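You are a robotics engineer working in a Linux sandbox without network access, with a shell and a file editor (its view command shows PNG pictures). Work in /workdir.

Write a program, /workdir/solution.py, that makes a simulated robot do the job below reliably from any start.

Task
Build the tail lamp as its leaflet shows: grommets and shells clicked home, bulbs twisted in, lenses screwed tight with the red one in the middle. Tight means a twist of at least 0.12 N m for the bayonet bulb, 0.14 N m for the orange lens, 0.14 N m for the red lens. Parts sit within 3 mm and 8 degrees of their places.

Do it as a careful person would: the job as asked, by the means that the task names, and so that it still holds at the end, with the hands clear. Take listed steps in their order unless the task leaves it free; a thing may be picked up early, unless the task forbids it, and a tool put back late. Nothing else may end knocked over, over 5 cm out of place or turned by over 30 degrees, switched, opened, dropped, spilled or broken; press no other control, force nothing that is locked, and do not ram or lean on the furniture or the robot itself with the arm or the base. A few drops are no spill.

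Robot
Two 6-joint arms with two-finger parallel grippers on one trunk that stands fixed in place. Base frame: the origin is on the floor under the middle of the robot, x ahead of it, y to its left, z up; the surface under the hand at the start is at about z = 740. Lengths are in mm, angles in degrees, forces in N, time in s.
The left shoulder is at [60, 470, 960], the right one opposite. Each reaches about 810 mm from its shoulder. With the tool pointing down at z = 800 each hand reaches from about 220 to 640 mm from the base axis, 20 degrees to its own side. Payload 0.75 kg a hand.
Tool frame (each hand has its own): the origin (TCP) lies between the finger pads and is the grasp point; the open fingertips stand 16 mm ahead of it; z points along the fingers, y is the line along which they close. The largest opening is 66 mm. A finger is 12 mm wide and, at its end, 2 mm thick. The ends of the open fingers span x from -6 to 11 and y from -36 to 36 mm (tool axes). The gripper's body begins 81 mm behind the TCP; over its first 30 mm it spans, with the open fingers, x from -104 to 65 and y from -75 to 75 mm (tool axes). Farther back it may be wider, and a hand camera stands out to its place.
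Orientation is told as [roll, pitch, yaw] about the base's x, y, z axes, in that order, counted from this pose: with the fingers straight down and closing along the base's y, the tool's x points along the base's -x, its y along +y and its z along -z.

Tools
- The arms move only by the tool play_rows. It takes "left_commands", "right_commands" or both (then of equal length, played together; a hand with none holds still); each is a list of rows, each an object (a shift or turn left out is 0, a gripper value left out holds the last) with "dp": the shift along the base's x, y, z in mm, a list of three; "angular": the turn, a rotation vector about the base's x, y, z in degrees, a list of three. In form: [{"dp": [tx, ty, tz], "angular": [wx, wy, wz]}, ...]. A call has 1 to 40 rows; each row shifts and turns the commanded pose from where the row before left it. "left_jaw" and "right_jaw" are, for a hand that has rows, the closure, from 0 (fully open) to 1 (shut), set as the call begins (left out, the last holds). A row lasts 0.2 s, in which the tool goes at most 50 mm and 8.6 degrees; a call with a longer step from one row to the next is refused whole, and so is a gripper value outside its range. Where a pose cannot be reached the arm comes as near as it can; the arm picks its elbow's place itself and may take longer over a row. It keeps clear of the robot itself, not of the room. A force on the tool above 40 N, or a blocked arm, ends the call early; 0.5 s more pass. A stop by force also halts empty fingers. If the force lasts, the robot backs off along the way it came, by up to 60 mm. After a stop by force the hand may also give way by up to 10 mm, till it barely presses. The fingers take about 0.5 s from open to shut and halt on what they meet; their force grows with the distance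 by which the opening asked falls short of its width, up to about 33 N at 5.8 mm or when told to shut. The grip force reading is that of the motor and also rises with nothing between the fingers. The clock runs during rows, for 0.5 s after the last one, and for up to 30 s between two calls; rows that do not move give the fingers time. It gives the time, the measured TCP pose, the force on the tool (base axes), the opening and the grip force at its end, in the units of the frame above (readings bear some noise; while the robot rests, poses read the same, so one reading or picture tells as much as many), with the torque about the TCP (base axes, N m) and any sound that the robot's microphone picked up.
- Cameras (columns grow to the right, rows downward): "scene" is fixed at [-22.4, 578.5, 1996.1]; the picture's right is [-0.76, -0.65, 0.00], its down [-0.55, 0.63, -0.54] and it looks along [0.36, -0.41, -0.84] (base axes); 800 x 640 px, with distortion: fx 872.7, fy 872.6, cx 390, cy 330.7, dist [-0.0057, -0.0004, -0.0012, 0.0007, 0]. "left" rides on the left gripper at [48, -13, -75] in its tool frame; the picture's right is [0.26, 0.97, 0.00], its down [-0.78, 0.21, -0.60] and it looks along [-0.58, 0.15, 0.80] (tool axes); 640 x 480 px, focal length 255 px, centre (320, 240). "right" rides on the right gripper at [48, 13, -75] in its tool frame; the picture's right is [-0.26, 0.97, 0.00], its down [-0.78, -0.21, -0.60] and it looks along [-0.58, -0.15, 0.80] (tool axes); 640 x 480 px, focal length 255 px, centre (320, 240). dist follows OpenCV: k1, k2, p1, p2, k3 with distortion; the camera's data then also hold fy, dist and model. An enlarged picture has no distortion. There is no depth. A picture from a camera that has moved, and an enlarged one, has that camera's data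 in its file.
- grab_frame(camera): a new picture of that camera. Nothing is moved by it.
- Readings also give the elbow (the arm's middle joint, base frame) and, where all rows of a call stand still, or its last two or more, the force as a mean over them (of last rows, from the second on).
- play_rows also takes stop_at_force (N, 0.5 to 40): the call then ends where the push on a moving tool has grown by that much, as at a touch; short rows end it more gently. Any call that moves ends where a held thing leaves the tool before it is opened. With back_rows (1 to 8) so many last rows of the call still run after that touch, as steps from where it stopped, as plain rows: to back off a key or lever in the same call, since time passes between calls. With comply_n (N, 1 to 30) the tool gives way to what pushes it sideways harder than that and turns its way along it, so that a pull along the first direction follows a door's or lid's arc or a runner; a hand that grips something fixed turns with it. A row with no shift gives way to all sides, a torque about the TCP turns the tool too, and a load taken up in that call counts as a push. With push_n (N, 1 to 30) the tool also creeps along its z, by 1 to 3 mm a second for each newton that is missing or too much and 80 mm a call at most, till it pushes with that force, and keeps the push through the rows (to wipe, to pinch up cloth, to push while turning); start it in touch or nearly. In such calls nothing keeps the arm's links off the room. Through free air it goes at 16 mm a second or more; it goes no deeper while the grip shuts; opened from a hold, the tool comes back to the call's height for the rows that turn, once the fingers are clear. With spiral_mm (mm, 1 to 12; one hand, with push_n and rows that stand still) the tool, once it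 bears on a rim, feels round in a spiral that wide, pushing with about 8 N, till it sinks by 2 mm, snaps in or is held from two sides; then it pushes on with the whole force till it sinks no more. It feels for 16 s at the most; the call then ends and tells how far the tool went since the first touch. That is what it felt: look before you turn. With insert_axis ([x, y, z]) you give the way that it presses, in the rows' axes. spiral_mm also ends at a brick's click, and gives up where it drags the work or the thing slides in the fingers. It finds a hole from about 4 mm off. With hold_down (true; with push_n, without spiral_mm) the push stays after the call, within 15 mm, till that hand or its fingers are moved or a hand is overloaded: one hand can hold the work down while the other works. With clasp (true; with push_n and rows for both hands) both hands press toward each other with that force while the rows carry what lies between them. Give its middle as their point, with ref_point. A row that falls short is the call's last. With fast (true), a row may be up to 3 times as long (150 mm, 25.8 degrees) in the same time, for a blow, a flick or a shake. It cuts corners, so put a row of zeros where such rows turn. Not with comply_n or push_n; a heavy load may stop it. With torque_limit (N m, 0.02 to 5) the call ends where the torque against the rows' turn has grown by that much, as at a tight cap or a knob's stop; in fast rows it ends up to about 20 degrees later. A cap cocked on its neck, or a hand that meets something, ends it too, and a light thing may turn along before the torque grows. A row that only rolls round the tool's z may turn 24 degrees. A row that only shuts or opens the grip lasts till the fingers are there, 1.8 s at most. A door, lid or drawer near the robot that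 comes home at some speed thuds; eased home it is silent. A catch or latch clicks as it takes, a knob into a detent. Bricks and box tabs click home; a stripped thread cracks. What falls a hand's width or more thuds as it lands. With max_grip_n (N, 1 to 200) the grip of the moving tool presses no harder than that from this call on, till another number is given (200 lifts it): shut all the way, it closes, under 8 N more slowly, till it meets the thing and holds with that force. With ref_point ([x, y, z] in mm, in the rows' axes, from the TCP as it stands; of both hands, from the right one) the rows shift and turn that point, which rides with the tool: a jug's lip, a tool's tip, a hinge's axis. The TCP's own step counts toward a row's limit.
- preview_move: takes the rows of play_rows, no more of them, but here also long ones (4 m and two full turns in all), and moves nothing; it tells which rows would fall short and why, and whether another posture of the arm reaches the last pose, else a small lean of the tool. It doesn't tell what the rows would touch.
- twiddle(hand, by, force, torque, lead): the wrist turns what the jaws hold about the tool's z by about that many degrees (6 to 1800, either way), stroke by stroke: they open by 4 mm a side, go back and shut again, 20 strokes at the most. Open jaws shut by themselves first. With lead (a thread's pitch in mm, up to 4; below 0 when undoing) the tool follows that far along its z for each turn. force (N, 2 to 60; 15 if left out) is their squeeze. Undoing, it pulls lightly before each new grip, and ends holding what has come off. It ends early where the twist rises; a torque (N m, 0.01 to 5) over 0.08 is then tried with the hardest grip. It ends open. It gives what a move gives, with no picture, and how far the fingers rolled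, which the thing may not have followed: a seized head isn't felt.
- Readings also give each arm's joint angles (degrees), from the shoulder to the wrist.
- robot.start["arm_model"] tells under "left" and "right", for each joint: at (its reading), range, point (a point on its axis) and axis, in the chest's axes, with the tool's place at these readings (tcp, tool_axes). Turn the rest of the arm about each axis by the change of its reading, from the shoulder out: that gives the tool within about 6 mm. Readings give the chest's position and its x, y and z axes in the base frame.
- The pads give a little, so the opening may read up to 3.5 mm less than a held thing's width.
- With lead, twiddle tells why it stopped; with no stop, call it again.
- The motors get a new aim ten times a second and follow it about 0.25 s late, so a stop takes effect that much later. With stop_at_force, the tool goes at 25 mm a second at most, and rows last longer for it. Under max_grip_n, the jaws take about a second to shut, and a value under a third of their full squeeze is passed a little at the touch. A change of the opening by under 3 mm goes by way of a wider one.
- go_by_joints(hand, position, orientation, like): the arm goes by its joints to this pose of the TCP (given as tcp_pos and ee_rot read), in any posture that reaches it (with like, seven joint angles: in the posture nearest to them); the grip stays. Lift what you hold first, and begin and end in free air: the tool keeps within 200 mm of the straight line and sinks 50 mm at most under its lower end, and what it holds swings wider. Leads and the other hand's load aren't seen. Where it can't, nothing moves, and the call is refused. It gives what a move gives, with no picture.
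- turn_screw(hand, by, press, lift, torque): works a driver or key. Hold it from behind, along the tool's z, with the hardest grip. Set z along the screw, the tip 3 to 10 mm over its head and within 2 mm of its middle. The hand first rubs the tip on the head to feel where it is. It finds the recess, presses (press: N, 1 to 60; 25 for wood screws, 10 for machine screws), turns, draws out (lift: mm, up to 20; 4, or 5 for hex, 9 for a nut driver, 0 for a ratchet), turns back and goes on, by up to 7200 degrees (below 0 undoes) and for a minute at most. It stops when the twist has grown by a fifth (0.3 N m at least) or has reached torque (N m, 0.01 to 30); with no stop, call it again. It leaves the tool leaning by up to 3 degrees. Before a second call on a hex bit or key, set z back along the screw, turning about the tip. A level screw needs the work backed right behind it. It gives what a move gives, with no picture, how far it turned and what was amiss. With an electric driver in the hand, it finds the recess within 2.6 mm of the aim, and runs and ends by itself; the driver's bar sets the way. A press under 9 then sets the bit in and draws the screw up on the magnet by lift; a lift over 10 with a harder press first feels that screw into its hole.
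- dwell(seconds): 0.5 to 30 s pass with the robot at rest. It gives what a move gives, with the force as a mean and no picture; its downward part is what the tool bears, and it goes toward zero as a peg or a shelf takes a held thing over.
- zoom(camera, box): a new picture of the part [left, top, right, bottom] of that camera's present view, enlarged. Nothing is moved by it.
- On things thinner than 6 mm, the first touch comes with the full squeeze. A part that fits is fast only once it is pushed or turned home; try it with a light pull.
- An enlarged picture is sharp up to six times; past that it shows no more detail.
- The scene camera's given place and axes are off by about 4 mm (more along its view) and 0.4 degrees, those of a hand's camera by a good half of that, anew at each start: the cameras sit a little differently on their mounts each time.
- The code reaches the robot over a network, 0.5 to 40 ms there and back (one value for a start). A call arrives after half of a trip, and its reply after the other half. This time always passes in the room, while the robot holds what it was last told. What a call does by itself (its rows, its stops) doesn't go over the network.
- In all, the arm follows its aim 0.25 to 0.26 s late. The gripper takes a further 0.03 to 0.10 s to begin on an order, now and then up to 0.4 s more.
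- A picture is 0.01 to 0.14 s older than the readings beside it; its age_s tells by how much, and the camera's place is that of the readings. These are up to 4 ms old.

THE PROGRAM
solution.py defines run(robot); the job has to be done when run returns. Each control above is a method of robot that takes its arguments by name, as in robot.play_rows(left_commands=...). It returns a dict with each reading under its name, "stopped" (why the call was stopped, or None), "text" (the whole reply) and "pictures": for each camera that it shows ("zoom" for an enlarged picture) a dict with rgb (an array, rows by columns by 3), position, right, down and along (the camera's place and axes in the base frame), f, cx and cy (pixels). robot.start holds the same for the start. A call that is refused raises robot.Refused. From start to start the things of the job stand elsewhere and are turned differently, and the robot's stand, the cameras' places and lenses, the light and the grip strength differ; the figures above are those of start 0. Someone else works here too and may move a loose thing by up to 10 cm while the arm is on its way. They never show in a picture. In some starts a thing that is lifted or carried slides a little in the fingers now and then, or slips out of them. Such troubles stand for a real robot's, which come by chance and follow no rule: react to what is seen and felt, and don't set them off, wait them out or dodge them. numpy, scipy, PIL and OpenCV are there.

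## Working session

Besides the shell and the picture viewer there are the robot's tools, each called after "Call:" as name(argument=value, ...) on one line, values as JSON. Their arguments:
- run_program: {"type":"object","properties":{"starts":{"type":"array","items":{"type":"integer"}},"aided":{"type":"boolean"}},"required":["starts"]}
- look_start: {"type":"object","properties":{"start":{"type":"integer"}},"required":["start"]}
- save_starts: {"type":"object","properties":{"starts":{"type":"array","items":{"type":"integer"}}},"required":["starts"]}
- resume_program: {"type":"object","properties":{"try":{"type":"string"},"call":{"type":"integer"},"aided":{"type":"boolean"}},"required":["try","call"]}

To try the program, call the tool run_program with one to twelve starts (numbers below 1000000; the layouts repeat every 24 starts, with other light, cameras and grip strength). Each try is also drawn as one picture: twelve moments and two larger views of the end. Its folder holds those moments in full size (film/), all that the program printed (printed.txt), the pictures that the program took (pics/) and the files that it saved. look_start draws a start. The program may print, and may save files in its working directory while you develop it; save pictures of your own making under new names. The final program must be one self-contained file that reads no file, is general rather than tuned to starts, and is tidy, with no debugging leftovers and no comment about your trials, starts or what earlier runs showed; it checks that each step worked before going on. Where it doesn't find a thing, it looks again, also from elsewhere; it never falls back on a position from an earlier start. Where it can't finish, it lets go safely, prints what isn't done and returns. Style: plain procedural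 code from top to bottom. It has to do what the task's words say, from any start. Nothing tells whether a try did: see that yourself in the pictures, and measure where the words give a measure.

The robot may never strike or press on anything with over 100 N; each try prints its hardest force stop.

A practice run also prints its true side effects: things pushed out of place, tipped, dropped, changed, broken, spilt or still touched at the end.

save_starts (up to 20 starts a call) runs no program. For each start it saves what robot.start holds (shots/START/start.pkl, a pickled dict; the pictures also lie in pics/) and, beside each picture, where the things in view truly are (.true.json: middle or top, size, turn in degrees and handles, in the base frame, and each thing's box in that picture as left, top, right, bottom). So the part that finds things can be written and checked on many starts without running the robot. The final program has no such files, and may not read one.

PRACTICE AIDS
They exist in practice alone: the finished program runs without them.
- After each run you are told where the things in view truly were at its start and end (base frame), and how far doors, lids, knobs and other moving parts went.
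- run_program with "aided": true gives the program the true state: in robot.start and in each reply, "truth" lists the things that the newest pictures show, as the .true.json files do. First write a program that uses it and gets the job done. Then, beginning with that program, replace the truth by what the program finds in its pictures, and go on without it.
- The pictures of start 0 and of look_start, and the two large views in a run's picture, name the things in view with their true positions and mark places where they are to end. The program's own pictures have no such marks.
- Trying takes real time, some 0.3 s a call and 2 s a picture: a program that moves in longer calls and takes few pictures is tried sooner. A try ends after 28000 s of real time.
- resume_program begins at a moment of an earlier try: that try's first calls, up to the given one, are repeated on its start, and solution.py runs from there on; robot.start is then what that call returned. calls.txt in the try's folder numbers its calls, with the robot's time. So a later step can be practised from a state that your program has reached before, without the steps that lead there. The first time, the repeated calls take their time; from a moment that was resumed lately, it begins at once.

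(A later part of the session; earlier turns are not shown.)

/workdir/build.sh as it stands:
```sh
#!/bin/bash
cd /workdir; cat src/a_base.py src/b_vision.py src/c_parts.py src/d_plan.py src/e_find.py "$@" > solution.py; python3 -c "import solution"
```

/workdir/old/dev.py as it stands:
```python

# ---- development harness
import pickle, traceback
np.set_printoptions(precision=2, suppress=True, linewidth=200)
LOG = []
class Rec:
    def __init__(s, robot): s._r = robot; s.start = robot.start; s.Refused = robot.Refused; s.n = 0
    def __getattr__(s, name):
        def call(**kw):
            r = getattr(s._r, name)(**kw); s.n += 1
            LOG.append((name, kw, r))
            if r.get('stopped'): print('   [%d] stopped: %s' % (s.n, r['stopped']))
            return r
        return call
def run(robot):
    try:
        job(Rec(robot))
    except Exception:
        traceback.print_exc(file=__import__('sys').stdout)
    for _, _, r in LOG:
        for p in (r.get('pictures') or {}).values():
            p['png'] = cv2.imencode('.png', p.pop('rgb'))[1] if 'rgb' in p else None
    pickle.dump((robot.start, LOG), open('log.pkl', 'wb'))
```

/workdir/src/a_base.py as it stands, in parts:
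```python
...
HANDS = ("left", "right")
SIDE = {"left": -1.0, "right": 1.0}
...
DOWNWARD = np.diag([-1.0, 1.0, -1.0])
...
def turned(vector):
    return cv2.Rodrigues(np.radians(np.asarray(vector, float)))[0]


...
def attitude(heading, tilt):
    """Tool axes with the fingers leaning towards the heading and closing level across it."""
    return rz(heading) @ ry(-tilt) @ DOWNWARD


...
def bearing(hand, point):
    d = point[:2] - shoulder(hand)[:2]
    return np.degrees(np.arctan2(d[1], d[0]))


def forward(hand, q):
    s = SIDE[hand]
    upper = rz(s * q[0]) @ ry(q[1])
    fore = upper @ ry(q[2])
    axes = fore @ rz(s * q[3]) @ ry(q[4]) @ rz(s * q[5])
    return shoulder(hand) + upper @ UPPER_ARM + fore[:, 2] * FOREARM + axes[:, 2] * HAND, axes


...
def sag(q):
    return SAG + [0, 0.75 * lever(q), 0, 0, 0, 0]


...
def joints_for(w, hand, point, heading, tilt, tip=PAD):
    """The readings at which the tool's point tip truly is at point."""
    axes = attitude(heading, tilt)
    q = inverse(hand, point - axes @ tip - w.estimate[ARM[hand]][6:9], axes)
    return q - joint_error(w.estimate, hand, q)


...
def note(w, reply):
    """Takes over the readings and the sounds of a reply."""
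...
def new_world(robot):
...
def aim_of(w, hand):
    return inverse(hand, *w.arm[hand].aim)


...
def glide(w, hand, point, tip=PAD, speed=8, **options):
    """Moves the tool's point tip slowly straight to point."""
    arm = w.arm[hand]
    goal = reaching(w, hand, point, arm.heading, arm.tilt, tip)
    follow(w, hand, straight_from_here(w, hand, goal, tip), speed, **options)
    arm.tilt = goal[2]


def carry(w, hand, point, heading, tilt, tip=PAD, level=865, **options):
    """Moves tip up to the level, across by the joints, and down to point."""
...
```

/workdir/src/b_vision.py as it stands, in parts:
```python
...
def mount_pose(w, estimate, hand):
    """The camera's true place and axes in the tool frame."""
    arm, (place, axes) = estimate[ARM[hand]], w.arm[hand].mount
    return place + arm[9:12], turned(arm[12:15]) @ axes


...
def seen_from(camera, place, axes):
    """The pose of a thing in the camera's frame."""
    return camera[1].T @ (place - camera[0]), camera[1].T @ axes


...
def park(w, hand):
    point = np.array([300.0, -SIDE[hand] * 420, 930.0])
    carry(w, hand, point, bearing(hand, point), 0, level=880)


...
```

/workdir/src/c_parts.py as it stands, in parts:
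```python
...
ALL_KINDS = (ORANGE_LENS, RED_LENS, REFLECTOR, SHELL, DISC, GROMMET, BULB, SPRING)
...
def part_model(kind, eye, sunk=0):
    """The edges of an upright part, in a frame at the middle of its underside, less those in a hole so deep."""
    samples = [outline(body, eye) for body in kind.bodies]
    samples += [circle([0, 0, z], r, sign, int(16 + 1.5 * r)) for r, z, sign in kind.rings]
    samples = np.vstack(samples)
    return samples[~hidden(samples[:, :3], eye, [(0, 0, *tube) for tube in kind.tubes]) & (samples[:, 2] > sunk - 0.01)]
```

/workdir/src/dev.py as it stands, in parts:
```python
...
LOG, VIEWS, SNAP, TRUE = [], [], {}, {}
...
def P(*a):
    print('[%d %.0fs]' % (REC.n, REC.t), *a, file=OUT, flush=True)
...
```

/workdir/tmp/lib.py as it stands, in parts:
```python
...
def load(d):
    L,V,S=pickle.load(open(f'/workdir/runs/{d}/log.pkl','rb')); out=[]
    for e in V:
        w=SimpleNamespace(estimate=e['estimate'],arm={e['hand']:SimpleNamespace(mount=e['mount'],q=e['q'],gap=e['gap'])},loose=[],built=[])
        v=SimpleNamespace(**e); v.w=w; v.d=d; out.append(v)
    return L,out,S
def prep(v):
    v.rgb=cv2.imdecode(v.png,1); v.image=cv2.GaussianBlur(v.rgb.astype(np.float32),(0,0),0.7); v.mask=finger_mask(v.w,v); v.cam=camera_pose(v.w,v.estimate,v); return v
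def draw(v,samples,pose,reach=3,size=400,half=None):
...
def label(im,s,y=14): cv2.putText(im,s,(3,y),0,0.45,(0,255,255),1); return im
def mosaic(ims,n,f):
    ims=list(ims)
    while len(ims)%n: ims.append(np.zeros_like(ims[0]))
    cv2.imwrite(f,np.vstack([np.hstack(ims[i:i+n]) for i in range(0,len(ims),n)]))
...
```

```bash
cd /workdir; grep -v "  sink" runs/025_start1/notes.txt | cut -c1-330 | head -150
```

```text
[661 0s] TRUTH after pop [('reflector', [494.0, 26.0, 800.0], -89.0, 1, [793.0, 808.0]), ('spring', [495.0, 25.0, 777.0], 78.0, 0, [770.0, 784.0]), ('disc', [495.0, 25.0, 787.0], -46.0, 0, [784.0, 790.0]), ('bulb', [495.0, 25.0, 809.0], 151.0, 0, [790.0, 827.0]), ('shell', [495.0, 25.0, 786.0], -76.0, 1, [766.0, 806.0])]
[663 829s] STOPPED stopped in row 2 (left hand): the force on the tool changed by as much as was asked; the commanded pose now lies on the row's line, as far along as the tool got
[665 832s] TRUTH hover [('reflector', [495.0, 25.0, 800.0], -89.0, 0, [793.0, 807.0]), ('spring', [495.0, 25.0, 777.0], 78.0, 0, [770.0, 784.0]), ('disc', [495.0, 25.0, 787.0], -46.0, 0, [784.0, 790.0]), ('bulb', [495.0, 25.0, 809.0], 151.0, 0, [790.0, 827.0]), ('shell', [495.0, 25.0, 785.0], -76.0, 0, [766.0, 805.0])]
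[675 844s] HEARD snap
[678 848s] press True
[680 850s] TRUTH pressed [('reflector', [495.0, 25.0, 800.0], -88.0, 0, [793.0, 807.0]), ('spring', [495.0, 25.0, 777.0], 78.0, 0, [770.0, 784.0]), ('disc', [495.0, 25.0, 787.0], -46.0, 0, [784.0, 790.0]), ('bulb', [495.0, 25.0, 809.0], 151.0, 0, [790.0, 827.0]), ('shell', [495.0, 25.0, 786.0], -75.0, 0, [766.0, 805.0])]
[680 850s] ==== STEP 18 tighten bulb 0.0
[682 853s] twist bulb 0.0 left 16 plate 0.94 [ 0.1  0.4 -0.1]
[683 853s] seated? bulb [0.4 0.3 0.8] merit 1.38 TRUE [495.0, 25.0, 809.0] tilt 0
[698 869s]  shut [-1.  -0.  -5.9] 17.6 11.1
[699 870s]   turn 10.0 [-4.4  0.7  7. ] -19.2 -0.03
[700 871s]   turn 20.0 [-5.9  0.5 11.6] -9.3 -0.06
[701 872s] STOPPED stopped in row 2 (left hand): the held thing left the tool; the commanded pose is now the measured one
[701 872s] TROUBLE stopped in row 2 (left hand): the held thing left the tool; the commanded pose is now the measured one
[702 872s] TRUTH done [('reflector', [495.0, 25.0, 800.0], -88.0, 0, [793.0, 807.0]), ('spring', [495.0, 25.0, 777.0], 78.0, 0, [770.0, 784.0]), ('disc', [495.0, 25.0, 787.0], -46.0, 0, [784.0, 790.0]), ('bulb', [495.0, 25.0, 809.0], 151.0, 0, [790.0, 827.0]), ('shell', [495.0, 25.0, 786.0], -75.0, 0, [766.0, 805.0])]
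[702 872s] ==== STEP 19 tighten bulb 82.0
[704 876s] twist bulb 82.0 left 0 plate 0.92 [ 0.2  0.2 -0.2]
[705 876s] seated? bulb [0.6 0.3 1.3] merit 1.54 TRUE [495.0, 25.0, 809.0] tilt 0
[720 892s]  shut [ 0.8 -1.   2.3] 17.2 -1.1
[721 893s]   turn 10.0 [-0.5  0.3 -0. ] -0.1 -0.01
[722 895s]   turn 20.0 [-0.2  0.1  3.3] -0.1 -0.02
[723 897s]   turn 30.0 [-0.2  0.4  7.1] 0.7 0.02
[724 898s]   turn 40.0 [-1.2  0.   9.1] -0.7 -0.03
[725 900s]   turn 50.0 [-0.4 -2.6 13.7] -0.8 0.04
[726 902s]   turn 60.0 [-1.9 -1.2 18.4] -2.2 0.01
[727 904s]   turn 70.0 [-1.5 -1.8 24.4] -1.0 0.03
[728 906s]   turn 80.0 [-0.7 -3.  33.3] 0.3 0.0
[729 907s]   turn 90.0 [-1.6 -2.3 38.6] -1.5 0.0
[730 909s]   turn 100.0 [ 0.2 -2.9 48.2] 0.5 -0.02
[738 923s]  shut [ 1.9 -3.3 18.8] 0.0 -0.4
[738 923s] TROUBLE the bulb is not in its socket
[739 923s] TRUTH done [('spring', [495.0, 107.0, 777.0], -63.0, 0, [770.0, 784.0]), ('disc', [495.0, 107.0, 787.0], -74.0, 0, [784.0, 790.0]), ('reflector', [495.0, 107.0, 800.0], -55.0, 0, [793.0, 807.0]), ('shell', [495.0, 107.0, 786.0], -75.0, 0, [766.0, 805.0])]
[739 923s] ==== STEP 20 fit_part orange lens 82.0
[742 932s] locate orange lens right tilt 41 [ 621.1 -323.1  740.1] [-2.9 -1.4  0.1] merit 1.93 TRUE [732.0, -186.0, 774.0] tilt 0
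[747 938s] at part True [-0.2  0.1  0.9] 1.0
[748 940s] shut 55.8 [-0.5 -0.5  0.9] 0.4
[751 948s] plate 0.92 [ 0.1 -0.4  0. ] tilt 41.0 q [52.9 60.5 40.2  1.1 37.6 -2.7]
[752 948s] held orange lens [ 3.2  0.  12.9 41.6 -1.3] change [-0.8  0.   0.1  0.6 -1.3] merit 1.53
[757 952s] held orange lens [ 3.2  0.  12.7 41.6 -1.2] change [-0.   0.  -0.1  0.   0.1] merit 1.38
[764 960s] seated? orange lens [ 0.5 -0.3  0.3] merit 1.96 TRUE [732.0, -186.0, 774.0] tilt 0
[765 960s] TRUTH done [('spring', [495.0, 107.0, 777.0], -63.0, 0, [770.0, 784.0]), ('disc', [495.0, 107.0, 787.0], -74.0, 0, [784.0, 790.0]), ('reflector', [495.0, 107.0, 800.0], -54.0, 0, [793.0, 807.0]), ('shell', [495.0, 107.0, 786.0], -75.0, 0, [766.0, 805.0])]
[765 960s] ==== STEP 21 fit_part red lens 0.0
[767 965s] locate red lens right tilt 23 [ 616.5 -201.1  740.1] [-0.6 -0.4  0.1] merit 1.91 TRUE [618.0, -197.0, 774.0] tilt 0
[774 972s] at part True [-0.6 -0.5 -1. ] 2.2
[775 974s] shut 55.0 [1.9 0.6 0.1] 0.5
[778 980s] plate 0.99 [ 0.3 -0.1 -0.1] tilt 23.0 q [48.5 56.1 42.3  1.  57.5 -2.8]
[779 980s] held red lens [ 3.8 -0.2 11.6 23.3 -0.6] change [-1.7 -0.2  0.2  0.3 -0.6] merit 1.74
[785 985s] held red lens [ 3.8 -0.1 11.5 23.3 -0.6] change [ 0.   0.1 -0.  -0.   0.1] merit 1.74
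[791 992s] seated? red lens [0.1 0.3 0.6] merit 1.94 TRUE [495.0, 25.0, 804.0] tilt 0
[792 992s] TRUTH done [('reflector', [495.0, 25.0, 800.0], -88.0, 0, [793.0, 807.0]), ('spring', [495.0, 25.0, 777.0], 78.0, 0, [770.0, 784.0]), ('disc', [495.0, 25.0, 787.0], -46.0, 0, [784.0, 790.0]), ('bulb', [495.0, 25.0, 809.0], 151.0, 0, [790.0, 827.0]), ('lens', [495.0, 25.0, 804.0], -74.0, 0, [770.0, 838.0]), ('shell', [
[792 992s] ==== STEP 22 fit_part orange lens -82.0
[794 996s] locate orange lens right tilt 44 [ 730.6 -190.8  740.5] [-1.  -0.9  0.5] merit 1.91 TRUE [732.0, -186.0, 774.0] tilt 0
[800 1003s] at part True [0.6 0.2 0.2] 1.5
[801 1004s] shut 55.6 [0.5 1.1 0.3] 0.5
[804 1011s] plate 0.86 [-0.2  0.1  0.5] tilt 44.0 q [ 32.6  40.8  80.9  55.4  40.5 -91. ]
[805 1011s] held orange lens [ 6.5 -0.1 17.6 41.2  0.6] change [ 2.1 -0.1  6.  -2.8  0.6] merit 0.86
[809 1015s] held orange lens [ 4.5  0.2 19.4 46.7  0.6] change [-2.   0.3  1.8  5.4 -0. ] merit 0.98
[813 1018s] held orange lens [ 4.4  0.1 19.5 46.9  0.7] change [-0.2 -0.   0.1  0.2  0.1] merit 0.96
[819 1024s] seated? orange lens [-0.5  0.3  0.9] merit 1.84 TRUE [495.0, -57.0, 804.0] tilt 0
[820 1024s] TRUTH done [('disc', [495.0, -57.0, 787.0], -131.0, 0, [784.0, 790.0]), ('reflector', [495.0, -58.0, 800.0], -53.0, 0, [793.0, 807.0]), ('spring', [495.0, -56.0, 777.0], -52.0, 0, [770.0, 784.0]), ('shell', [495.0, -57.0, 786.0], -41.0, 0, [766.0, 805.0]), ('lens', [495.0, -57.0, 804.0], -24.0, 0, [770.0, 838.0]), ('
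[820 1024s] ==== STEP 23 tighten orange lens -82.0
[822 1028s] twist orange lens -82.0 right 10 plate 0.95 [-0.3  0.4  0.2]
[823 1028s] seated? orange lens [-0.3  0.9 -0.3] merit 1.89 TRUE [495.0, -57.0, 804.0] tilt 0
[829 1035s]  shut [-0.5  0.2 -3.1] 55.1 7.1
[830 1037s]   turn 15.0 [ 0.2  0.  -0.1] 2.3 0.06
[831 1039s]   turn 30.0 [ 0.3 -0.1 -0.1] 2.3 0.08
[832 1041s]   turn 45.0 [ 0.8 -0.1 -0.2] 3.0 0.05
[833 1043s]   turn 60.0 [ 0.9 -0.2 -0.3] 1.6 0.03
[834 1045s]   turn 75.0 [ 1.  -0.6 -0.4] 2.3 0.01
[835 1047s]   turn 90.0 [ 1.2 -0.7 -0.7] 6.4 -0.03
[836 1049s]   turn 105.0 [ 1.2 -0.9 -0.6] 5.9 -0.01
[837 1051s]   turn 120.0 [ 1.6 -1.1 -1. ] 4.9 0.01
[838 1053s]   turn 135.0 [ 1.7 -1.2 -1. ] 10.7 0.01
[839 1055s]   turn 150.0 [ 1.6 -1.5 -1. ] 5.2 0.05
[844 1066s]  shut [ 0.  -0.6 -5.6] 55.6 0.4
[845 1068s]   turn 15.0 [ 0.3  0.1 -0.2] 3.0 0.08
[846 1070s]   turn 30.0 [ 0.4  0.  -0.3] 1.5 0.04
[847 1072s]   turn 45.0 [ 0.7 -0.1 -0.3] 3.3 0.06
[848 1074s]   turn 60.0 [ 0.6 -0.1 -0.5] 3.0 0.05
[849 1076s]   turn 75.0 [ 0.9 -0.4 -0.5] 1.6 0.0
[850 1078s]   turn 90.0 [ 1.4 -0.6 -1. ] 9.3 0.05
[851 1080s]   turn 105.0 [ 1.5 -0.9 -1.1] 7.5 0.05
[852 1082s]   turn 120.0 [ 1.5 -1.2 -1.1] 4.8 0.05
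[853 1084s]   turn 135.0 [ 1.5 -1.4 -1.2] 5.4 0.04
[854 1086s]   turn 150.0 [ 1.5 -1.6 -1.5] 5.2 0.05
[864 1101s]  shut [-0.3 -0.  -2.5] 55.6 2.9
[865 1103s]   turn 15.0 [ 0.  -0.  -0.4] -0.3 0.1
[866 1105s]   turn 30.0 [ 0.4  0.1 -0.4] 1.0 0.04
[867 1107s]   turn 45.0 [ 0.6 -0.1 -0.4] 1.6 0.06
[868 1109s]   turn 60.0 [ 0.6 -0.1 -0.6] 1.1 0.03
[869 1110s]   turn 75.0 [ 0.7 -0.3 -0.6] 0.1 0.04
[870 1112s]   turn 90.0 [ 1.2 -0.6 -0.9] 7.3 0.0
[871 1114s]   turn 105.0 [ 1.3 -0.8 -1. ] 6.0 0.03
[872 1116s]   turn 120.0 [ 1.5 -1.1 -1.2] 5.8 -0.03
[873 1118s]   turn 135.0 [ 1.7 -1.3 -1.4] 4.7 0.09
[874 1120s]   turn 150.0 [ 1.5 -1.5 -1.5] 4.3 0.06
[878 1131s]  shut [-0.1 -0.8 -3.2] 55.4 5.0
[879 1133s]   turn 15.0 [ 0.1 -0.  -0.2] 3.3 0.08
[880 1135s]   turn 30.0 [ 0.6 -0.1 -0.3] 2.2 0.07
[881 1136s]   turn 45.0 [ 0.8 -0.2 -0.3] 2.9 0.05
[882 1138s]   turn 60.0 [ 0.9 -0.3 -0.4] 2.2 0.06
[883 1140s]   turn 75.0 [ 1.1 -0.5 -0.5] 0.0 0.01
[884 1142s]   turn 90.0 [ 1.2 -0.5 -0.6] 5.1 0.04
[885 1144s]   turn 105.0 [ 1.4 -0.7 -0.8] 5.5 0.0
[886 1146s]   turn 120.0 [ 1.3 -1.  -0.7] 4.5 0.04
[887 1148s]   turn 135.0 [ 1.5 -1.1 -0.9] 5.2 0.06
[888 1150s]   turn 150.0 [ 1.5 -1.2 -1.1] 3.7 0.04
[895 1163s]  shut [-0.4  0.6 -2.7] 55.7 3.5
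[896 1165s]   turn 15.0 [-0.  -0.  -0.4] 3.1 0.04
[897 1167s]   turn 30.0 [ 0.2 -0.2 -0.7] 4.2 0.03
[898 1169s]   turn 45.0 [ 0.2 -0.4 -0.7] 1.0 0.02
[899 1171s]   turn 60.0 [ 0.6 -0.3 -0.9] -1.3 0.04
[900 1173s]   turn 75.0 [ 0.8 -0.4 -1.3] 3.1 0.05
[901 1175s]   turn 90.0 [ 1.  -0.7 -0.9] 5.7 0.03
[902 1177s]   turn 105.0 [ 1.1 -1.  -1.4] 5.5 0.19
[903 1179s]   turn 120.0 [ 1.4 -1.2 -1.5] 6.4 0.3
[906 1184s] TRUTH done [('disc', [495.0, -57.0, 787.0], -131.0, 0, [784.0, 790.0]), ('reflector', [495.0, -58.0, 800.0], -53.0, 0, [793.0, 807.0]), ('spring', [495.0, -56.0, 777.0], -52.0, 0, [770.0, 784.0]), ('shell', [495.0, -57.0, 786.0], -41.0, 0, [766.0, 805.0]), ('lens', [495.0, -57.0, 800.0], -24.0, 0, [766.0, 834.0]), ('
[906 1184s] ==== STEP 24 tighten red lens 0.0
[906 1184s] TROUBLE a socket is out of reach
[907 1184s] TRUTH done [('reflector', [495.0, 25.0, 800.0], -88.0, 0, [793.0, 807.0]), ('spring', [495.0, 25.0, 777.0], 78.0, 0, [770.0, 784.0]), ('disc', [495.0, 25.0, 787.0], -46.0, 0, [784.0, 790.0]), ('bulb', [495.0, 25.0, 809.0], 151.0, 0, [790.0, 827.0]), ('lens', [495.0, 25.0, 804.0], -74.0, 0, [770.0, 838.0]), ('shell', 
[907 1184s] ==== STEP 25 tighten orange lens 82.0
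[910 1193s] twist orange lens 82.0 left 0 plate 0.82 [-0.   0.1  0.1]
[911 1193s] seated? orange lens [0.6 0.  0.1] merit 1.96 TRUE [495.0, -57.0, 800.0] tilt 0
[921 1206s]  shut [ 0.9 -0.3  7.1] 55.8 -1.7
[922 1208s]   turn 15.0 [-1.4 -0.9  4. ] -0.7 0.01
[923 1210s]   turn 30.0 [-2.  -0.8  6.6] -1.0 -0.02
[924 1212s]   turn 45.0 [-0.2 -1.1 12.5] -1.1 0.0
[925 1214s]   turn 60.0 [-2.3 -1.1 15. ] -1.4 -0.03
[926 1216s]   turn 75.0 [-1.1 -1.5 21.3] 0.2 0.0
[927 1218s]   turn 90.0 [-1.1 -1.2 26.2] -1.4 0.0
[928 1220s]   turn 105.0 [-0.4 -2.2 36.5] -0.7 0.01
[929 1222s]   turn 120.0 [ 0.4 -2.2 48.6] -0.3 -0.01
[930 1223s]   turn 135.0 [-0.3 -1.6 53. ] -0.4 0.0
[931 1225s]   turn 150.0 [-0.  -1.1 56.9] 1.1 -0.01
[943 1245s]  shut [ 1.6 -1.6  5.8] 55.5 -1.6
[944 1246s]   turn 15.0 [-2.2  0.4  2.2] -1.0 0.0
[945 1248s]   turn 30.0 [-1.9 -0.7  8.3] 0.0 0.0
[946 1250s]   turn 45.0 [-1.2 -0.4 14.6] -0.8 -0.02
[947 1252s]   turn 60.0 [-1.9 -0.8 18.8] -0.9 0.01
[948 1254s]   turn 75.0 [-1.9 -1.4 25.1] -0.3 0.02
[949 1256s]   turn 90.0 [-0.2 -1.4 31.2] -1.5 -0.02
[950 1258s]   turn 105.0 [-1.  -1.  39.2] -2.1 0.04
[951 1260s]   turn 120.0 [ 0.3 -1.5 49.3] -1.1 -0.01
[952 1262s]   turn 135.0 [-1.5 -1.2 56.2] -2.1 0.04
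[953 1264s]   turn 150.0 [-0.9 -1.  62.4] -1.8 0.0
[964 1282s]  shut [ 2.  -1.3  6.5] 55.2 -1.0
[965 1284s]   turn 15.0 [-2.   0.   5.6] -0.7 0.04
[966 1286s]   turn 30.0 [-2.2 -0.2  9.4] -1.4 -0.02
[967 1288s]   turn 45.0 [-1.4 -0.5 15.5] -0.2 0.01
[968 1290s]   turn 60.0 [-2.2 -0.6 21.3] -1.1 -0.04
```

View /workdir/runs/025_start1/film.png

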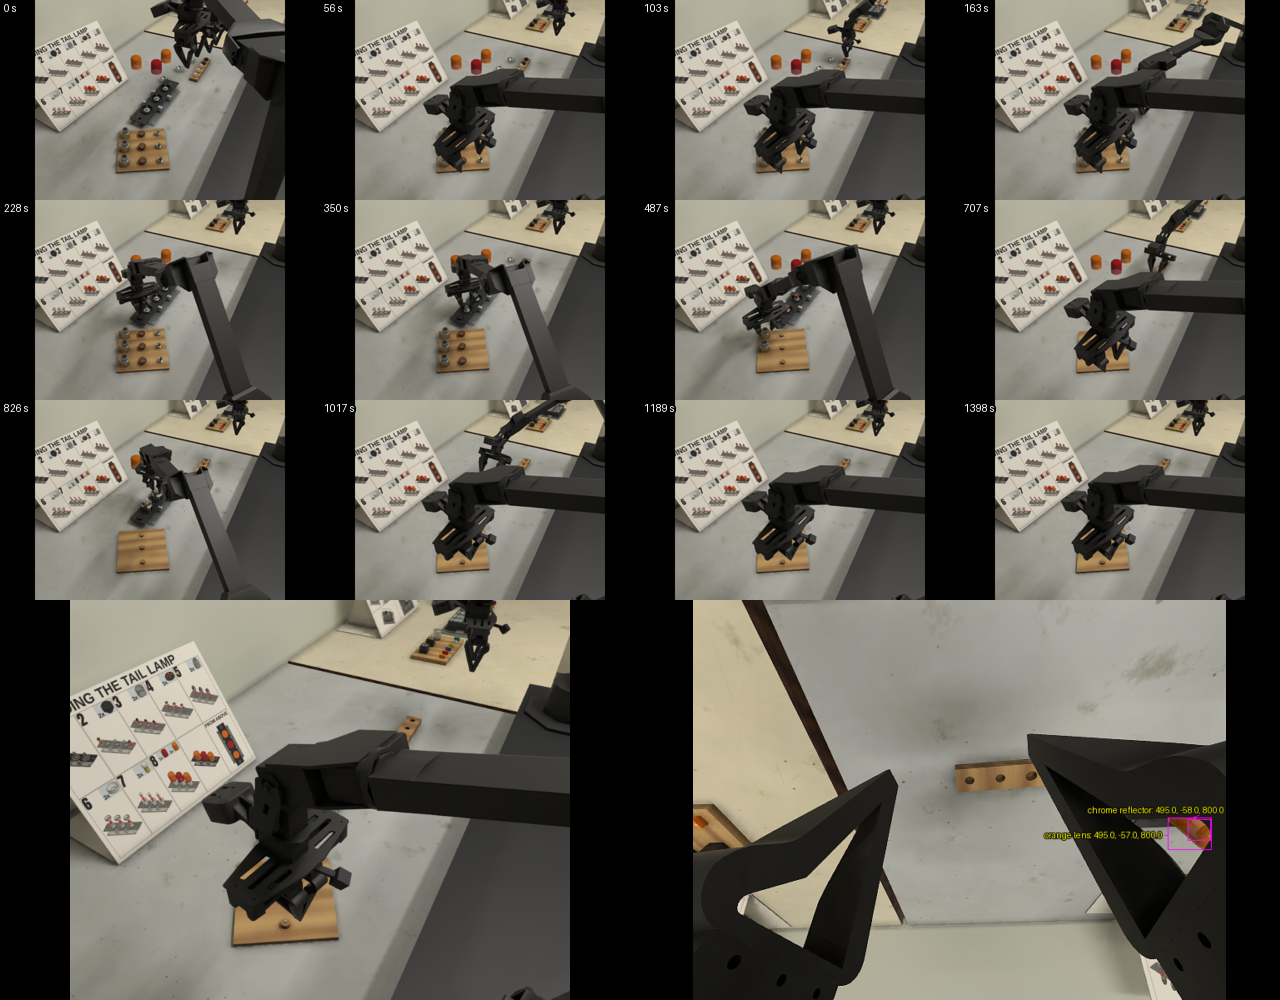

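```bash
cd /workdir && cat > src/x7.py <<'E'

def resync(w, hand, q):
    arm = w.arm[hand]
    tcp, axes = forward(hand, q)
    r = w.robot.go_by_joints(hand=hand, position=tcp.tolist(), orientation=Rotation.from_matrix(axes @ DOWNWARD).as_euler("xyz", degrees=True).tolist(),
                             like=[q[0], q[1], 0, q[2], q[3], q[4], q[5]])
    note(w, r); arm.aim = tcp, axes
    P('gbj', hand, np.round(arm.q - q, 2).tolist(), 'sag', np.round(sag(q), 2).tolist(), r[hand + '_joint angles'], q, r['text'][:200].replace('\n', ' | '))
_follow = follow
def follow(w, hand, path, speed, lead=0, **options):
    _follow(w, hand, path, speed, lead, **options)
    arm = w.arm[hand]
    P('RES', hand, [round(v, 2) for v in arm.q - path[-1]], arm.ahead.astype(int).tolist(), [round(v, 1) for v in arm.q]) if 0 else TRUE.setdefault('res', []).append((hand, TRUE['tag'], path[-1], arm.q.copy(), arm.ahead.copy(), aim_of(w, hand)))
def job(robot):
    w = new_world(robot); rng = np.random.default_rng(0)
    for hand in HANDS:
        s = -SIDE[hand]; arm = w.arm[hand]
        for tag in ('before', 'after'):
            TRUE['tag'] = tag
            if tag == 'after':
                point = np.array([330.0, s * 380, 930.0])
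                resync(w, hand, joints_for(w, hand, point, bearing(hand, point), 0)); arm.heading, arm.tilt = bearing(hand, point), 0
            for x, y, sw, tilt in ((495, 110, 20, 10), (400, 300, -20, 2), (495, 25, 0, 20), (550, 300, 30, 8)):
                point = np.array([x, s * y, 870.0])
                carry(w, hand, point, bearing(hand, point) + sw, tilt, level=900)
                glide(w, hand, point + [0, 0, 20])
                glide(w, hand, point + [0, 0, 5])
        park(w, hand)
    pickle.dump(TRUE['res'], open('res.pkl', 'wb'))
E
./build.sh src/x7.py src/dev.py
```

```text
(no output)
```

Call:
run_program(starts=[1,2,5,3,4,6])

```text
start 1: the program ran to its end; ended at 130 s after 52 calls; force stops 0; side effects: none; picture: runs/026_start1/film.png
truly, at the start (base frame, mm): coil spring middle [338.0, 288.0, 755.0], turned -57.0 degrees; brown rivet disc middle [386.0, 320.0, 759.0], turned -57.0 degrees; chrome reflector middle [546.0, -145.0, 747.0], turned -91.0 degrees; coil spring middle [370.0, 238.0, 755.0], turned 13.0 degrees; brown rivet disc middle [419.0, 269.0, 759.0], turned -32.0 degrees; chrome reflector middle [520.0, -267.0, 747.0], turned -75.0 degrees; coil spring middle [403.0, 188.0, 755.0], turned 83.0 degrees; brown rivet disc middle [452.0, 219.0, 759.0], turned -7.0 degrees; chrome reflector middle [503.0, -381.0, 747.0], turned -59.0 degrees; holder shell middle [435.0, 351.0, 767.0], turned -57.0 degrees; bayonet bulb middle [420.0, -227.0, 762.0], turned -88.0 degrees; orange lens middle [732.0, -186.0, 774.0], turned -85.0 degrees; holder shell middle [468.0, 301.0, 767.0], turned -57.0 degrees; bayonet bulb middle [422.0, -272.0, 762.0], turned -88.0 degrees; red lens middle [618.0,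 -197.0, 774.0], turned -97.0 degrees; holder shell middle [500.0, 251.0, 767.0], turned -57.0 degrees
truly, at the end (base frame, mm): coil spring middle [338.0, 288.0, 755.0], turned -57.0 degrees; brown rivet disc middle [386.0, 320.0, 759.0], turned -57.0 degrees; chrome reflector middle [546.0, -145.0, 747.0], turned -91.0 degrees; coil spring middle [370.0, 238.0, 755.0], turned 13.0 degrees; brown rivet disc middle [419.0, 269.0, 759.0], turned -32.0 degrees; chrome reflector middle [520.0, -267.0, 747.0], turned -75.0 degrees; coil spring middle [403.0, 188.0, 755.0], turned 83.0 degrees; brown rivet disc middle [452.0, 219.0, 759.0], turned -7.0 degrees; chrome reflector middle [503.0, -381.0, 747.0], turned -59.0 degrees; holder shell middle [435.0, 351.0, 767.0], turned -57.0 degrees; bayonet bulb middle [420.0, -227.0, 762.0], turned -88.0 degrees; orange lens middle [732.0, -186.0, 774.0], turned -85.0 degrees; holder shell middle [468.0, 301.0, 767.0], turned -57.0 degrees; bayonet bulb middle [422.0, -272.0, 762.0], turned -88.0 degrees; red lens middle [618.0, -197.0, 774.0], turned -97.0 degrees; holder shell middle [500.0, 251.0, 767.0], turned -57.0 degrees

start 2: the program ran to its end; ended at 130 s after 52 calls; force stops 0; side effects: none; picture: runs/026_start2/film.png
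truly, at the start (base frame, mm): coil spring middle [383.0, 350.0, 755.0], turned -71.0 degrees; brown rivet disc middle [437.0, 369.0, 759.0], turned -71.0 degrees; chrome reflector middle [573.0, -140.0, 747.0], turned -94.0 degrees; coil spring middle [402.0, 293.0, 755.0], turned -1.0 degrees; brown rivet disc middle [457.0, 312.0, 759.0], turned -46.0 degrees; chrome reflector middle [535.0, -244.0, 747.0], turned -113.0 degrees; coil spring middle [422.0, 236.0, 755.0], turned 69.0 degrees; brown rivet disc middle [477.0, 255.0, 759.0], turned -21.0 degrees; chrome reflector middle [576.0, -381.0, 747.0], turned -68.0 degrees; holder shell middle [492.0, 388.0, 767.0], turned -71.0 degrees; bayonet bulb middle [404.0, -193.0, 762.0], turned -81.0 degrees; orange lens middle [697.0, -257.0, 774.0], turned -111.0 degrees; holder shell middle [512.0, 331.0, 767.0], turned -71.0 degrees; bayonet bulb middle [411.0, -237.0, 762.0], turned -81.0 degrees; red lens middle [669.0, -156.0, 774.0], turned -103.0 degrees; holder shell middle [532.0, 275.0, 767.0], turned -71.0 degrees
truly, at the end (base frame, mm): coil spring middle [383.0, 350.0, 755.0], turned -71.0 degrees; brown rivet disc middle [437.0, 369.0, 759.0], turned -71.0 degrees; chrome reflector middle [573.0, -140.0, 747.0], turned -94.0 degrees; coil spring middle [402.0, 293.0, 755.0], turned -1.0 degrees; brown rivet disc middle [457.0, 312.0, 759.0], turned -46.0 degrees; chrome reflector middle [535.0, -244.0, 747.0], turned -113.0 degrees; coil spring middle [422.0, 236.0, 755.0], turned 69.0 degrees; brown rivet disc middle [477.0, 255.0, 759.0], turned -21.0 degrees; chrome reflector middle [576.0, -381.0, 747.0], turned -68.0 degrees; holder shell middle [492.0, 388.0, 767.0], turned -71.0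 degrees; bayonet bulb middle [404.0, -193.0, 762.0], turned -81.0 degrees; orange lens middle [697.0, -257.0, 774.0], turned -111.0 degrees; holder shell middle [512.0, 331.0, 767.0], turned -71.0 degrees; bayonet bulb middle [411.0, -237.0, 762.0], turned -81.0 degrees; red lens middle [669.0, -156.0, 774.0], turned -103.0 degrees; holder shell middle [532.0, 275.0, 767.0], turned -71.0 degrees

start 5: the program ran to its end; ended at 131 s after 52 calls; force stops 0; side effects: none; picture: runs/026_start5/film.png
truly, at the start (base frame, mm): coil spring middle [403.0, 346.0, 755.0], turned -65.0 degrees; brown rivet disc middle [455.0, 370.0, 759.0], turned -65.0 degrees; chrome reflector middle [603.0, -144.0, 747.0], turned -93.0 degrees; coil spring middle [428.0, 292.0, 755.0], turned 5.0 degrees; brown rivet disc middle [480.0, 316.0, 759.0], turned -40.0 degrees; chrome reflector middle [581.0, -277.0, 747.0], turned -109.0 degrees; coil spring middle [453.0, 237.0, 755.0], turned 75.0 degrees; brown rivet disc middle [505.0, 261.0, 759.0], turned -15.0 degrees; chrome reflector middle [493.0, -313.0, 747.0], turned -55.0 degrees; holder shell middle [508.0, 394.0, 767.0], turned -65.0 degrees; bayonet bulb middle [393.0, -62.0, 762.0], turned -73.0 degrees; orange lens middle [682.0, -261.0, 774.0], turned -82.0 degrees; holder shell middle [533.0, 340.0, 767.0], turned -65.0 degrees; bayonet bulb middle [407.0, -105.0, 762.0], turned -73.0 degrees; red lens middle [683.0, -145.0, 774.0], turned -108.0 degrees; holder shell middle [558.0, 285.0, 767.0], turned -65.0 degrees
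truly, at the end (base frame, mm): coil spring middle [403.0, 346.0, 755.0], turned -65.0 degrees; brown rivet disc middle [455.0, 370.0, 759.0], turned -65.0 degrees; chrome reflector middle [603.0, -144.0, 747.0], turned -93.0 degrees; coil spring middle [428.0, 292.0, 755.0], turned 5.0 degrees; brown rivet disc middle [480.0, 316.0, 759.0], turned -40.0 degrees; chrome reflector middle [581.0, -277.0, 747.0], turned -109.0 degrees; coil spring middle [453.0, 237.0, 755.0], turned 75.0 degrees; brown rivet disc middle [505.0, 261.0, 759.0], turned -15.0 degrees; chrome reflector middle [493.0, -313.0, 747.0], turned -55.0 degrees; holder shell middle [508.0, 394.0, 767.0], turned -65.0 degrees; bayonet bulb middle [393.0, -62.0, 762.0], turned -73.0 degrees; orange lens middle [682.0, -261.0, 774.0], turned -82.0 degrees; holder shell middle [533.0, 340.0, 767.0], turned -65.0 degrees; bayonet bulb middle [407.0, -105.0, 762.0], turned -73.0 degrees; red lens middle [683.0, -145.0, 774.0], turned -108.0 degrees; holder shell middle [558.0, 285.0, 767.0], turned -65.0 degrees

start 3: the program ran to its end; ended at 131 s after 52 calls; force stops 0; side effects: none; picture: runs/026_start3/film.png
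truly, at the start (base frame, mm): coil spring middle [471.0, 412.0, 755.0], turned -119.0 degrees; brown rivet disc middle [522.0, 384.0, 759.0], turned -119.0 degrees; chrome reflector middle [554.0, -180.0, 747.0], turned -92.0 degrees; coil spring middle [442.0, 359.0, 755.0], turned -49.0 degrees; brown rivet disc middle [493.0, 331.0, 759.0], turned -94.0 degrees; chrome reflector middle [482.0, -231.0, 747.0], turned -93.0 degrees; coil spring middle [413.0, 306.0, 755.0], turned 21.0 degrees; brown rivet disc middle [464.0, 279.0, 759.0], turned -69.0 degrees; chrome reflector middle [442.0, -388.0, 747.0], turned -95.0 degrees; holder shell middle [572.0, 356.0, 767.0], turned -119.0 degrees; bayonet bulb middle [384.0, -98.0, 762.0], turned -79.0 degrees; orange lens middle [621.0, -256.0, 774.0], turned -71.0 degrees; holder shell middle [544.0, 303.0, 767.0], turned -119.0 degrees; bayonet bulb middle [393.0, -142.0, 762.0], turned -79.0 degrees; red lens middle [628.0, -151.0, 774.0], turned -86.0 degrees; holder shell middle [515.0, 251.0, 767.0], turned -119.0 degrees
truly, at the end (base frame, mm): coil spring middle [471.0, 412.0, 755.0], turned -119.0 degrees; brown rivet disc middle [522.0, 384.0, 759.0], turned -119.0 degrees; chrome reflector middle [554.0, -180.0, 747.0], turned -92.0 degrees; coil spring middle [442.0, 359.0, 755.0], turned -49.0 degrees; brown rivet disc middle [493.0, 331.0, 759.0], turned -94.0 degrees; chrome reflector middle [482.0, -231.0, 747.0], turned -93.0 degrees; coil spring middle [413.0, 306.0, 755.0], turned 21.0 degrees; brown rivet disc middle [464.0, 279.0, 759.0], turned -69.0 degrees; chrome reflector middle [442.0, -388.0, 747.0], turned -95.0 degrees; holder shell middle [572.0, 356.0, 767.0], turned -119.0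 degrees; bayonet bulb middle [384.0, -98.0, 762.0], turned -79.0 degrees; orange lens middle [621.0, -256.0, 774.0], turned -71.0 degrees; holder shell middle [544.0, 303.0, 767.0], turned -119.0 degrees; bayonet bulb middle [393.0, -142.0, 762.0], turned -79.0 degrees; red lens middle [628.0, -151.0, 774.0], turned -86.0 degrees; holder shell middle [515.0, 251.0, 767.0], turned -119.0 degrees

start 4: the program ran to its end; ended at 131 s after 52 calls; force stops 0; side effects: none; picture: runs/026_start4/film.png
truly, at the start (base frame, mm): coil spring middle [454.0, 343.0, 755.0], turned -98.0 degrees; brown rivet disc middle [511.0, 334.0, 759.0], turned -98.0 degrees; chrome reflector middle [604.0, -199.0, 747.0], turned -108.0 degrees; coil spring middle [446.0, 283.0, 755.0], turned -28.0 degrees; brown rivet disc middle [503.0, 275.0, 759.0], turned -73.0 degrees; chrome reflector middle [518.0, -198.0, 747.0], turned -81.0 degrees; coil spring middle [437.0, 224.0, 755.0], turned 42.0 degrees; brown rivet disc middle [495.0, 216.0, 759.0], turned -48.0 degrees; chrome reflector middle [548.0, -381.0, 747.0], turned -77.0 degrees; holder shell middle [569.0, 326.0, 767.0], turned -98.0 degrees; bayonet bulb middle [427.0, -163.0, 762.0], turned -90.0 degrees; orange lens middle [719.0, -231.0, 774.0], turned -68.0 degrees; holder shell middle [560.0, 267.0, 767.0], turned -98.0 degrees; bayonet bulb middle [427.0, -208.0, 762.0], turned -90.0 degrees; red lens middle [651.0, -103.0, 774.0], turned -120.0 degrees; holder shell middle [552.0, 207.0, 767.0], turned -98.0 degrees
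truly, at the end (base frame, mm): coil spring middle [454.0, 343.0, 755.0], turned -98.0 degrees; brown rivet disc middle [511.0, 334.0, 759.0], turned -98.0 degrees; chrome reflector middle [604.0, -199.0, 747.0], turned -108.0 degrees; coil spring middle [446.0, 283.0, 755.0], turned -28.0 degrees; brown rivet disc middle [503.0, 275.0, 759.0], turned -73.0 degrees; chrome reflector middle [518.0, -198.0, 747.0], turned -81.0 degrees; coil spring middle [437.0, 224.0, 755.0], turned 42.0 degrees; brown rivet disc middle [495.0, 216.0, 759.0], turned -48.0 degrees; chrome reflector middle [548.0, -381.0, 747.0], turned -77.0 degrees; holder shell middle [569.0, 326.0, 767.0], turned -98.0 degrees; orange lens middle [719.0, -231.0, 774.0], turned -68.0 degrees; holder shell middle [560.0, 267.0, 767.0], turned -98.0 degrees; red lens middle [651.0, -103.0, 774.0], turned -120.0 degrees; holder shell middle [552.0, 207.0, 767.0], turned -98.0 degrees; orange lens middle [654.0, -358.0, 774.0], turned -86.0 degrees; mounting grommet middle [426.0, -343.0, 758.0], turned -90.0 degrees

start 6: the program ran to its end; ended at 131 s after 52 calls; force stops 0; side effects: none; picture: runs/026_start6/film.png
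truly, at the start (base frame, mm): coil spring middle [451.0, 369.0, 755.0], turned -114.0 degrees; brown rivet disc middle [504.0, 345.0, 759.0], turned -114.0 degrees; chrome reflector middle [536.0, -145.0, 747.0], turned -88.0 degrees; coil spring middle [426.0, 314.0, 755.0], turned -44.0 degrees; brown rivet disc middle [479.0, 291.0, 759.0], turned -89.0 degrees; chrome reflector middle [551.0, -285.0, 747.0], turned -86.0 degrees; coil spring middle [402.0, 260.0, 755.0], turned 26.0 degrees; brown rivet disc middle [455.0, 236.0, 759.0], turned -64.0 degrees; chrome reflector middle [544.0, -382.0, 747.0], turned -91.0 degrees; holder shell middle [557.0, 321.0, 767.0], turned -114.0 degrees; bayonet bulb middle [473.0, -145.0, 762.0], turned -109.0 degrees; orange lens middle [719.0, -223.0, 774.0], turned -80.0 degrees; holder shell middle [532.0, 267.0, 767.0], turned -114.0 degrees; bayonet bulb middle [458.0, -187.0, 762.0], turned -109.0 degrees; red lens middle [616.0, -167.0, 774.0], turned -74.0 degrees; holder shell middle [507.0, 212.0, 767.0], turned -114.0 degrees
truly, at the end (base frame, mm): coil spring middle [451.0, 369.0, 755.0], turned -114.0 degrees; brown rivet disc middle [504.0, 345.0, 759.0], turned -114.0 degrees; chrome reflector middle [536.0, -145.0, 747.0], turned -88.0 degrees; coil spring middle [426.0, 314.0, 755.0], turned -44.0 degrees; brown rivet disc middle [479.0, 291.0, 759.0], turned -89.0 degrees; chrome reflector middle [551.0, -285.0, 747.0], turned -86.0 degrees; coil spring middle [402.0, 260.0, 755.0], turned 26.0 degrees; brown rivet disc middle [455.0, 236.0, 759.0], turned -64.0 degrees; chrome reflector middle [544.0, -382.0, 747.0], turned -91.0 degrees; holder shell middle [557.0, 321.0, 767.0], turned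 -114.0 degrees; bayonet bulb middle [473.0, -145.0, 762.0], turned -109.0 degrees; orange lens middle [719.0, -223.0, 774.0], turned -80.0 degrees; holder shell middle [532.0, 267.0, 767.0], turned -114.0 degrees; bayonet bulb middle [458.0, -187.0, 762.0], turned -109.0 degrees; red lens middle [616.0, -167.0, 774.0], turned -74.0 degrees; holder shell middle [507.0, 212.0, 767.0], turned -114.0 degrees
```

```bash
cd /workdir; cat runs/026_start1/notes.txt runs/026_start4/notes.txt | cut -c1-420; cat > tmp/q2.py <<'E'
from lib import *
for s in (1,2,3,4,5,6):
    R=pickle.load(open(f'/workdir/runs/026_start{s}/res.pkl','rb'))
    for hand in HANDS:
        for tag in ('before','after'):
            r=[e for e in R if e[0]==hand and e[1]==tag][:12]
            res=np.array([e[3]-e[2] for e in r]); ah=np.array([e[4] for e in r])
            up=res[1::3,1]; dn=res[2::3,1]; ca=res[0::3,1]
            print(s,hand[0],tag[0],'mean',res.mean(0),'| q2 carry',ca,'up',up,'down',dn)
E
cd tmp && python3 q2.py
```

```text
[13 31s] gbj left [0.14, 1.27, -0.22, -0.11, -0.16, 0.22] sag [-0.07, 0.57, 0.39, 0.14, 0.05, -0.24] [18.6, -7.2, 0.0, 122.6, -0.1, 65.5, 0.2] [ 18.4  -8.4 122.8  -0.   65.6   0. ] time: 31.1 | left_tcp_pos: [334.6, 378.1, 936.6] | left_ee_rot: [0.1, 0.9, -18.4] | left_contact_force: [3.7, -0.7, -0.4] | left_moment: [-0.02, -0.04, -0.02] | left_finger_gap: 66.0 | left_grasp_force: 0.1 | left_
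[39 96s] gbj right [-0.21, 1.04, -0.09, 0.11, -0.15, -0.12] sag [-0.07, 0.57, 0.39, 0.14, 0.05, -0.24] [18.2, -7.3, 0.0, 122.6, 0.1, 65.6, -0.2] [ 18.4  -8.4 122.8   0.   65.6   0. ] time: 96.4 | left_tcp_pos: [302.2, 419.5, 942.8] | left_ee_rot: [-0.1, -0.3, -11.5] | left_contact_force: [0.9, -1.2, 0.3] | left_moment: [-0.02, -0.03, 0.01] | left_finger_gap: 66.0 | left_grasp_force: 0.1 | left_
[13 31s] gbj left [0.18, 1.01, 0.11, -0.11, -0.32, 0.06] sag [-0.07, 0.57, 0.39, 0.14, 0.05, -0.24] [18.6, -7.4, 0.0, 122.9, -0.2, 65.4, 0.0] [ 18.4  -8.4 122.8  -0.   65.6   0. ] time: 30.9 | left_tcp_pos: [333.4, 378.3, 936.4] | left_ee_rot: [0.1, 0.8, -18.6] | left_contact_force: [2.3, -1.6, -0.4] | left_moment: [0.06, -0.02, 0.01] | left_finger_gap: 65.9 | left_grasp_force: 0.0 | left_jo
[39 97s] gbj right [-0.24, 1.26, -0.18, 0.21, 0.02, -0.59] sag [-0.07, 0.57, 0.39, 0.14, 0.05, -0.24] [18.2, -7.2, 0.0, 122.6, 0.3, 65.7, -0.6] [ 18.4  -8.4 122.8   0.   65.6   0. ] time: 96.8 | left_tcp_pos: [302.1, 418.8, 943.7] | left_ee_rot: [-0.1, -0.4, -11.5] | left_contact_force: [0.8, 0.2, -0.1] | left_moment: [0.01, 0.0, 0.01] | left_finger_gap: 65.9 | left_grasp_force: 0.0 | left_joi
1 l b mean [-0.01  0.    0.22  0.04 -0.05 -0.1 ] | q2 carry [-0.03  0.17 -0.28  0.02] up [-0.29 -0.13  0.25  0.1 ] down [-0.2   0.15  0.23  0.05]
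1 l a mean [ 0.07  0.16 -0.02 -0.12  0.06  0.19] | q2 carry [-0.03  0.34  0.09  0.02] up [ 0.03 -0.18  0.16  0.46] down [0.25 0.37 0.09 0.32]
1 r b mean [-0.01  0.2  -0.51  0.07  0.34 -0.06] | q2 carry [0.18 0.21 0.27 0.33] up [ 0.2  -0.11  0.72  0.24] down [ 0.12  0.08 -0.04  0.21]
1 r a mean [ 0.09  0.13 -0.06 -0.14  0.1   0.21] | q2 carry [ 0.14  0.22  0.08 -0.03] up [ 0.41 -0.04 -0.    0.04] down [0.14 0.08 0.1  0.39]
2 l b mean [ 0.08  0.29 -0.35 -0.17  0.04  0.09] | q2 carry [0.65 0.04 0.11 0.08] up [ 0.57 -0.08  0.87  0.26] down [0.13 0.39 0.19 0.28]
2 l a mean [ 0.11  0.1   0.07 -0.06  0.03  0.16] | q2 carry [-0.1   0.18  0.01 -0.1 ] up [ 0.13 -0.33  0.5   0.02] down [0.31 0.3  0.19 0.02]
2 r b mean [ 0.02  0.12 -0.27  0.01  0.3   0.02] | q2 carry [ 0.11  0.05  0.19 -0.21] up [ 0.34 -0.15  0.46  0.21] down [ 0.3   0.09 -0.17  0.24]
2 r a mean [ 0.12  0.07  0.08 -0.1   0.01  0.24] | q2 carry [-0.24  0.32  0.07 -0.24] up [ 0.1  -0.02  0.14  0.22] down [0.04 0.18 0.18 0.14]
3 l b mean [ 0.04  0.02  0.   -0.09 -0.21  0.03] | q2 carry [-0.31  0.16 -0.12  0.28] up [-0.09 -0.19  0.45  0.16] down [-0.15  0.11 -0.06  0.01]
3 l a mean [ 0.07  0.16 -0.08 -0.13  0.06  0.25] | q2 carry [0.08 0.12 0.17 0.17] up [0.06 0.2  0.42 0.14] down [0.02 0.26 0.14 0.16]
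3 r b mean [-0.03 -0.05 -0.07  0.02  0.12 -0.07] | q2 carry [-0.32 -0.07  0.21  0.07] up [ 0.19 -0.46  0.04  0.05] down [-0.1  -0.09 -0.24  0.13]
3 r a mean [ 0.06  0.13  0.01 -0.19  0.05  0.22] | q2 carry [-0.03  0.33 -0.3  -0.03] up [ 0.5  -0.1   0.08  0.23] down [-0.03  0.44  0.34  0.18]
4 l b mean [ 0.03  0.09  0.04 -0.01 -0.13 -0.01] | q2 carry [-0.28  0.37  0.06 -0.07] up [ 0.1  -0.    0.31 -0.17] down [ 0.29  0.34  0.22 -0.08]
4 l a mean [ 0.07  0.1   0.06 -0.08  0.01  0.24] | q2 carry [-0.13  0.14  0.18 -0.02] up [ 0.07 -0.1   0.55 -0.05] down [-0.13  0.33  0.39 -0.01]
4 r b mean [-0.05 -0.25  0.4   0.03 -0.07 -0.19] | q2 carry [-0.28 -0.21 -0.61 -0.25] up [-0.03 -0.68 -0.35 -0.18] down [-0.07  0.02 -0.37 -0.02]
4 r a mean [ 0.06  0.01  0.2  -0.08 -0.04  0.19] | q2 carry [-0.08 -0.   -0.13 -0.14] up [ 0.33 -0.24 -0.05 -0.06] down [ 0.21  0.14 -0.25  0.33]
5 l b mean [ 0.05 -0.08  0.32 -0.02 -0.56 -0.  ] | q2 carry [-0.16  0.1  -0.19  0.31] up [-0.07 -0.29 -0.13 -0.2 ] down [-0.12  0.11 -0.06 -0.21]
5 l a mean [ 0.12  0.16 -0.02 -0.2   0.08  0.24] | q2 carry [ 0.11  0.19  0.24 -0.02] up [ 0.26 -0.13  0.31  0.12] down [0.04 0.31 0.19 0.26]
5 r b mean [-0.14 -0.07  0.04  0.23  0.27 -0.35] | q2 carry [-0.1  -0.16 -0.37 -0.  ] up [ 0.19 -0.35 -0.04 -0.1 ] down [ 0.15  0.01 -0.26  0.15]
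5 r a mean [ 0.06  0.11  0.05 -0.08  0.09  0.17] | q2 carry [ 0.03  0.21 -0.17  0.04] up [ 0.34 -0.08  0.31  0.26] down [-0.    0.1   0.09  0.2 ]
6 l b mean [-0.07 -0.06  0.41  0.06 -0.27 -0.08] | q2 carry [-0.11 -0.01 -0.03 -0.09] up [ 0.02 -0.15  0.28 -0.22] down [-0.32  0.26 -0.09 -0.25]
6 l a mean [ 0.06  0.07  0.02 -0.11  0.05  0.1 ] | q2 carry [ 0.24  0.15 -0.16 -0.1 ] up [ 0.08 -0.04 -0.04 -0.07] down [0.14 0.31 0.17 0.22]
6 r b mean [ 0.01 -0.17 -0.02  0.06 -0.12 -0.19] | q2 carry [ 0.25  0.14 -0.58 -0.29] up [-0.05 -0.57 -0.23 -0.1 ] down [-0.06 -0.22 -0.15 -0.18]
6 r a mean [ 0.07 -0.01  0.26 -0.11 -0.11  0.2 ] | q2 carry [ 0.24  0.04 -0.33 -0.1 ] up [ 0.33 -0.26  0.27 -0.22] down [ 0.04  0.11 -0.18 -0.04]
```

```bash
cd /workdir && cat > tmp/held1.py <<'E'
from lib import *
K={k.name:k for k in ALL_KINDS}
ims=[]
for d,ns in (('025_start1',(752,757,805,809,813)),('024_start5',(686,693)),('024_start1',(553,))):
    L,V,S=load(d)
    for i,v in enumerate(V):
        if v.n in ns and 'sight_held' in v.caller:
            prep(v); kind=K[v.held[0]]; mount=mount_pose(v.w,v.estimate,v.hand)
            nxt=[u for u in V[i+1:i+3] if u.held]
            for x in (v.held[2],)+((nxt[0].held[2],) if nxt else ()):
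                axes = turned([x[4], 0, 0]) @ attitude(0, x[3]).T
                pose=seen_from(mount,x[:3]-axes[:,2]*kind.grip,axes)
                ims.append(label(draw(v,part_model(kind,-pose[1].T@pose[0]),pose,size=330),'%s %d %s'%(d[-1],v.n,np.round(x,1))))
mosaic(ims,4,'/workdir/tmp/o.png')
E
cd tmp && python3 held1.py
```

```text
(no output)
```

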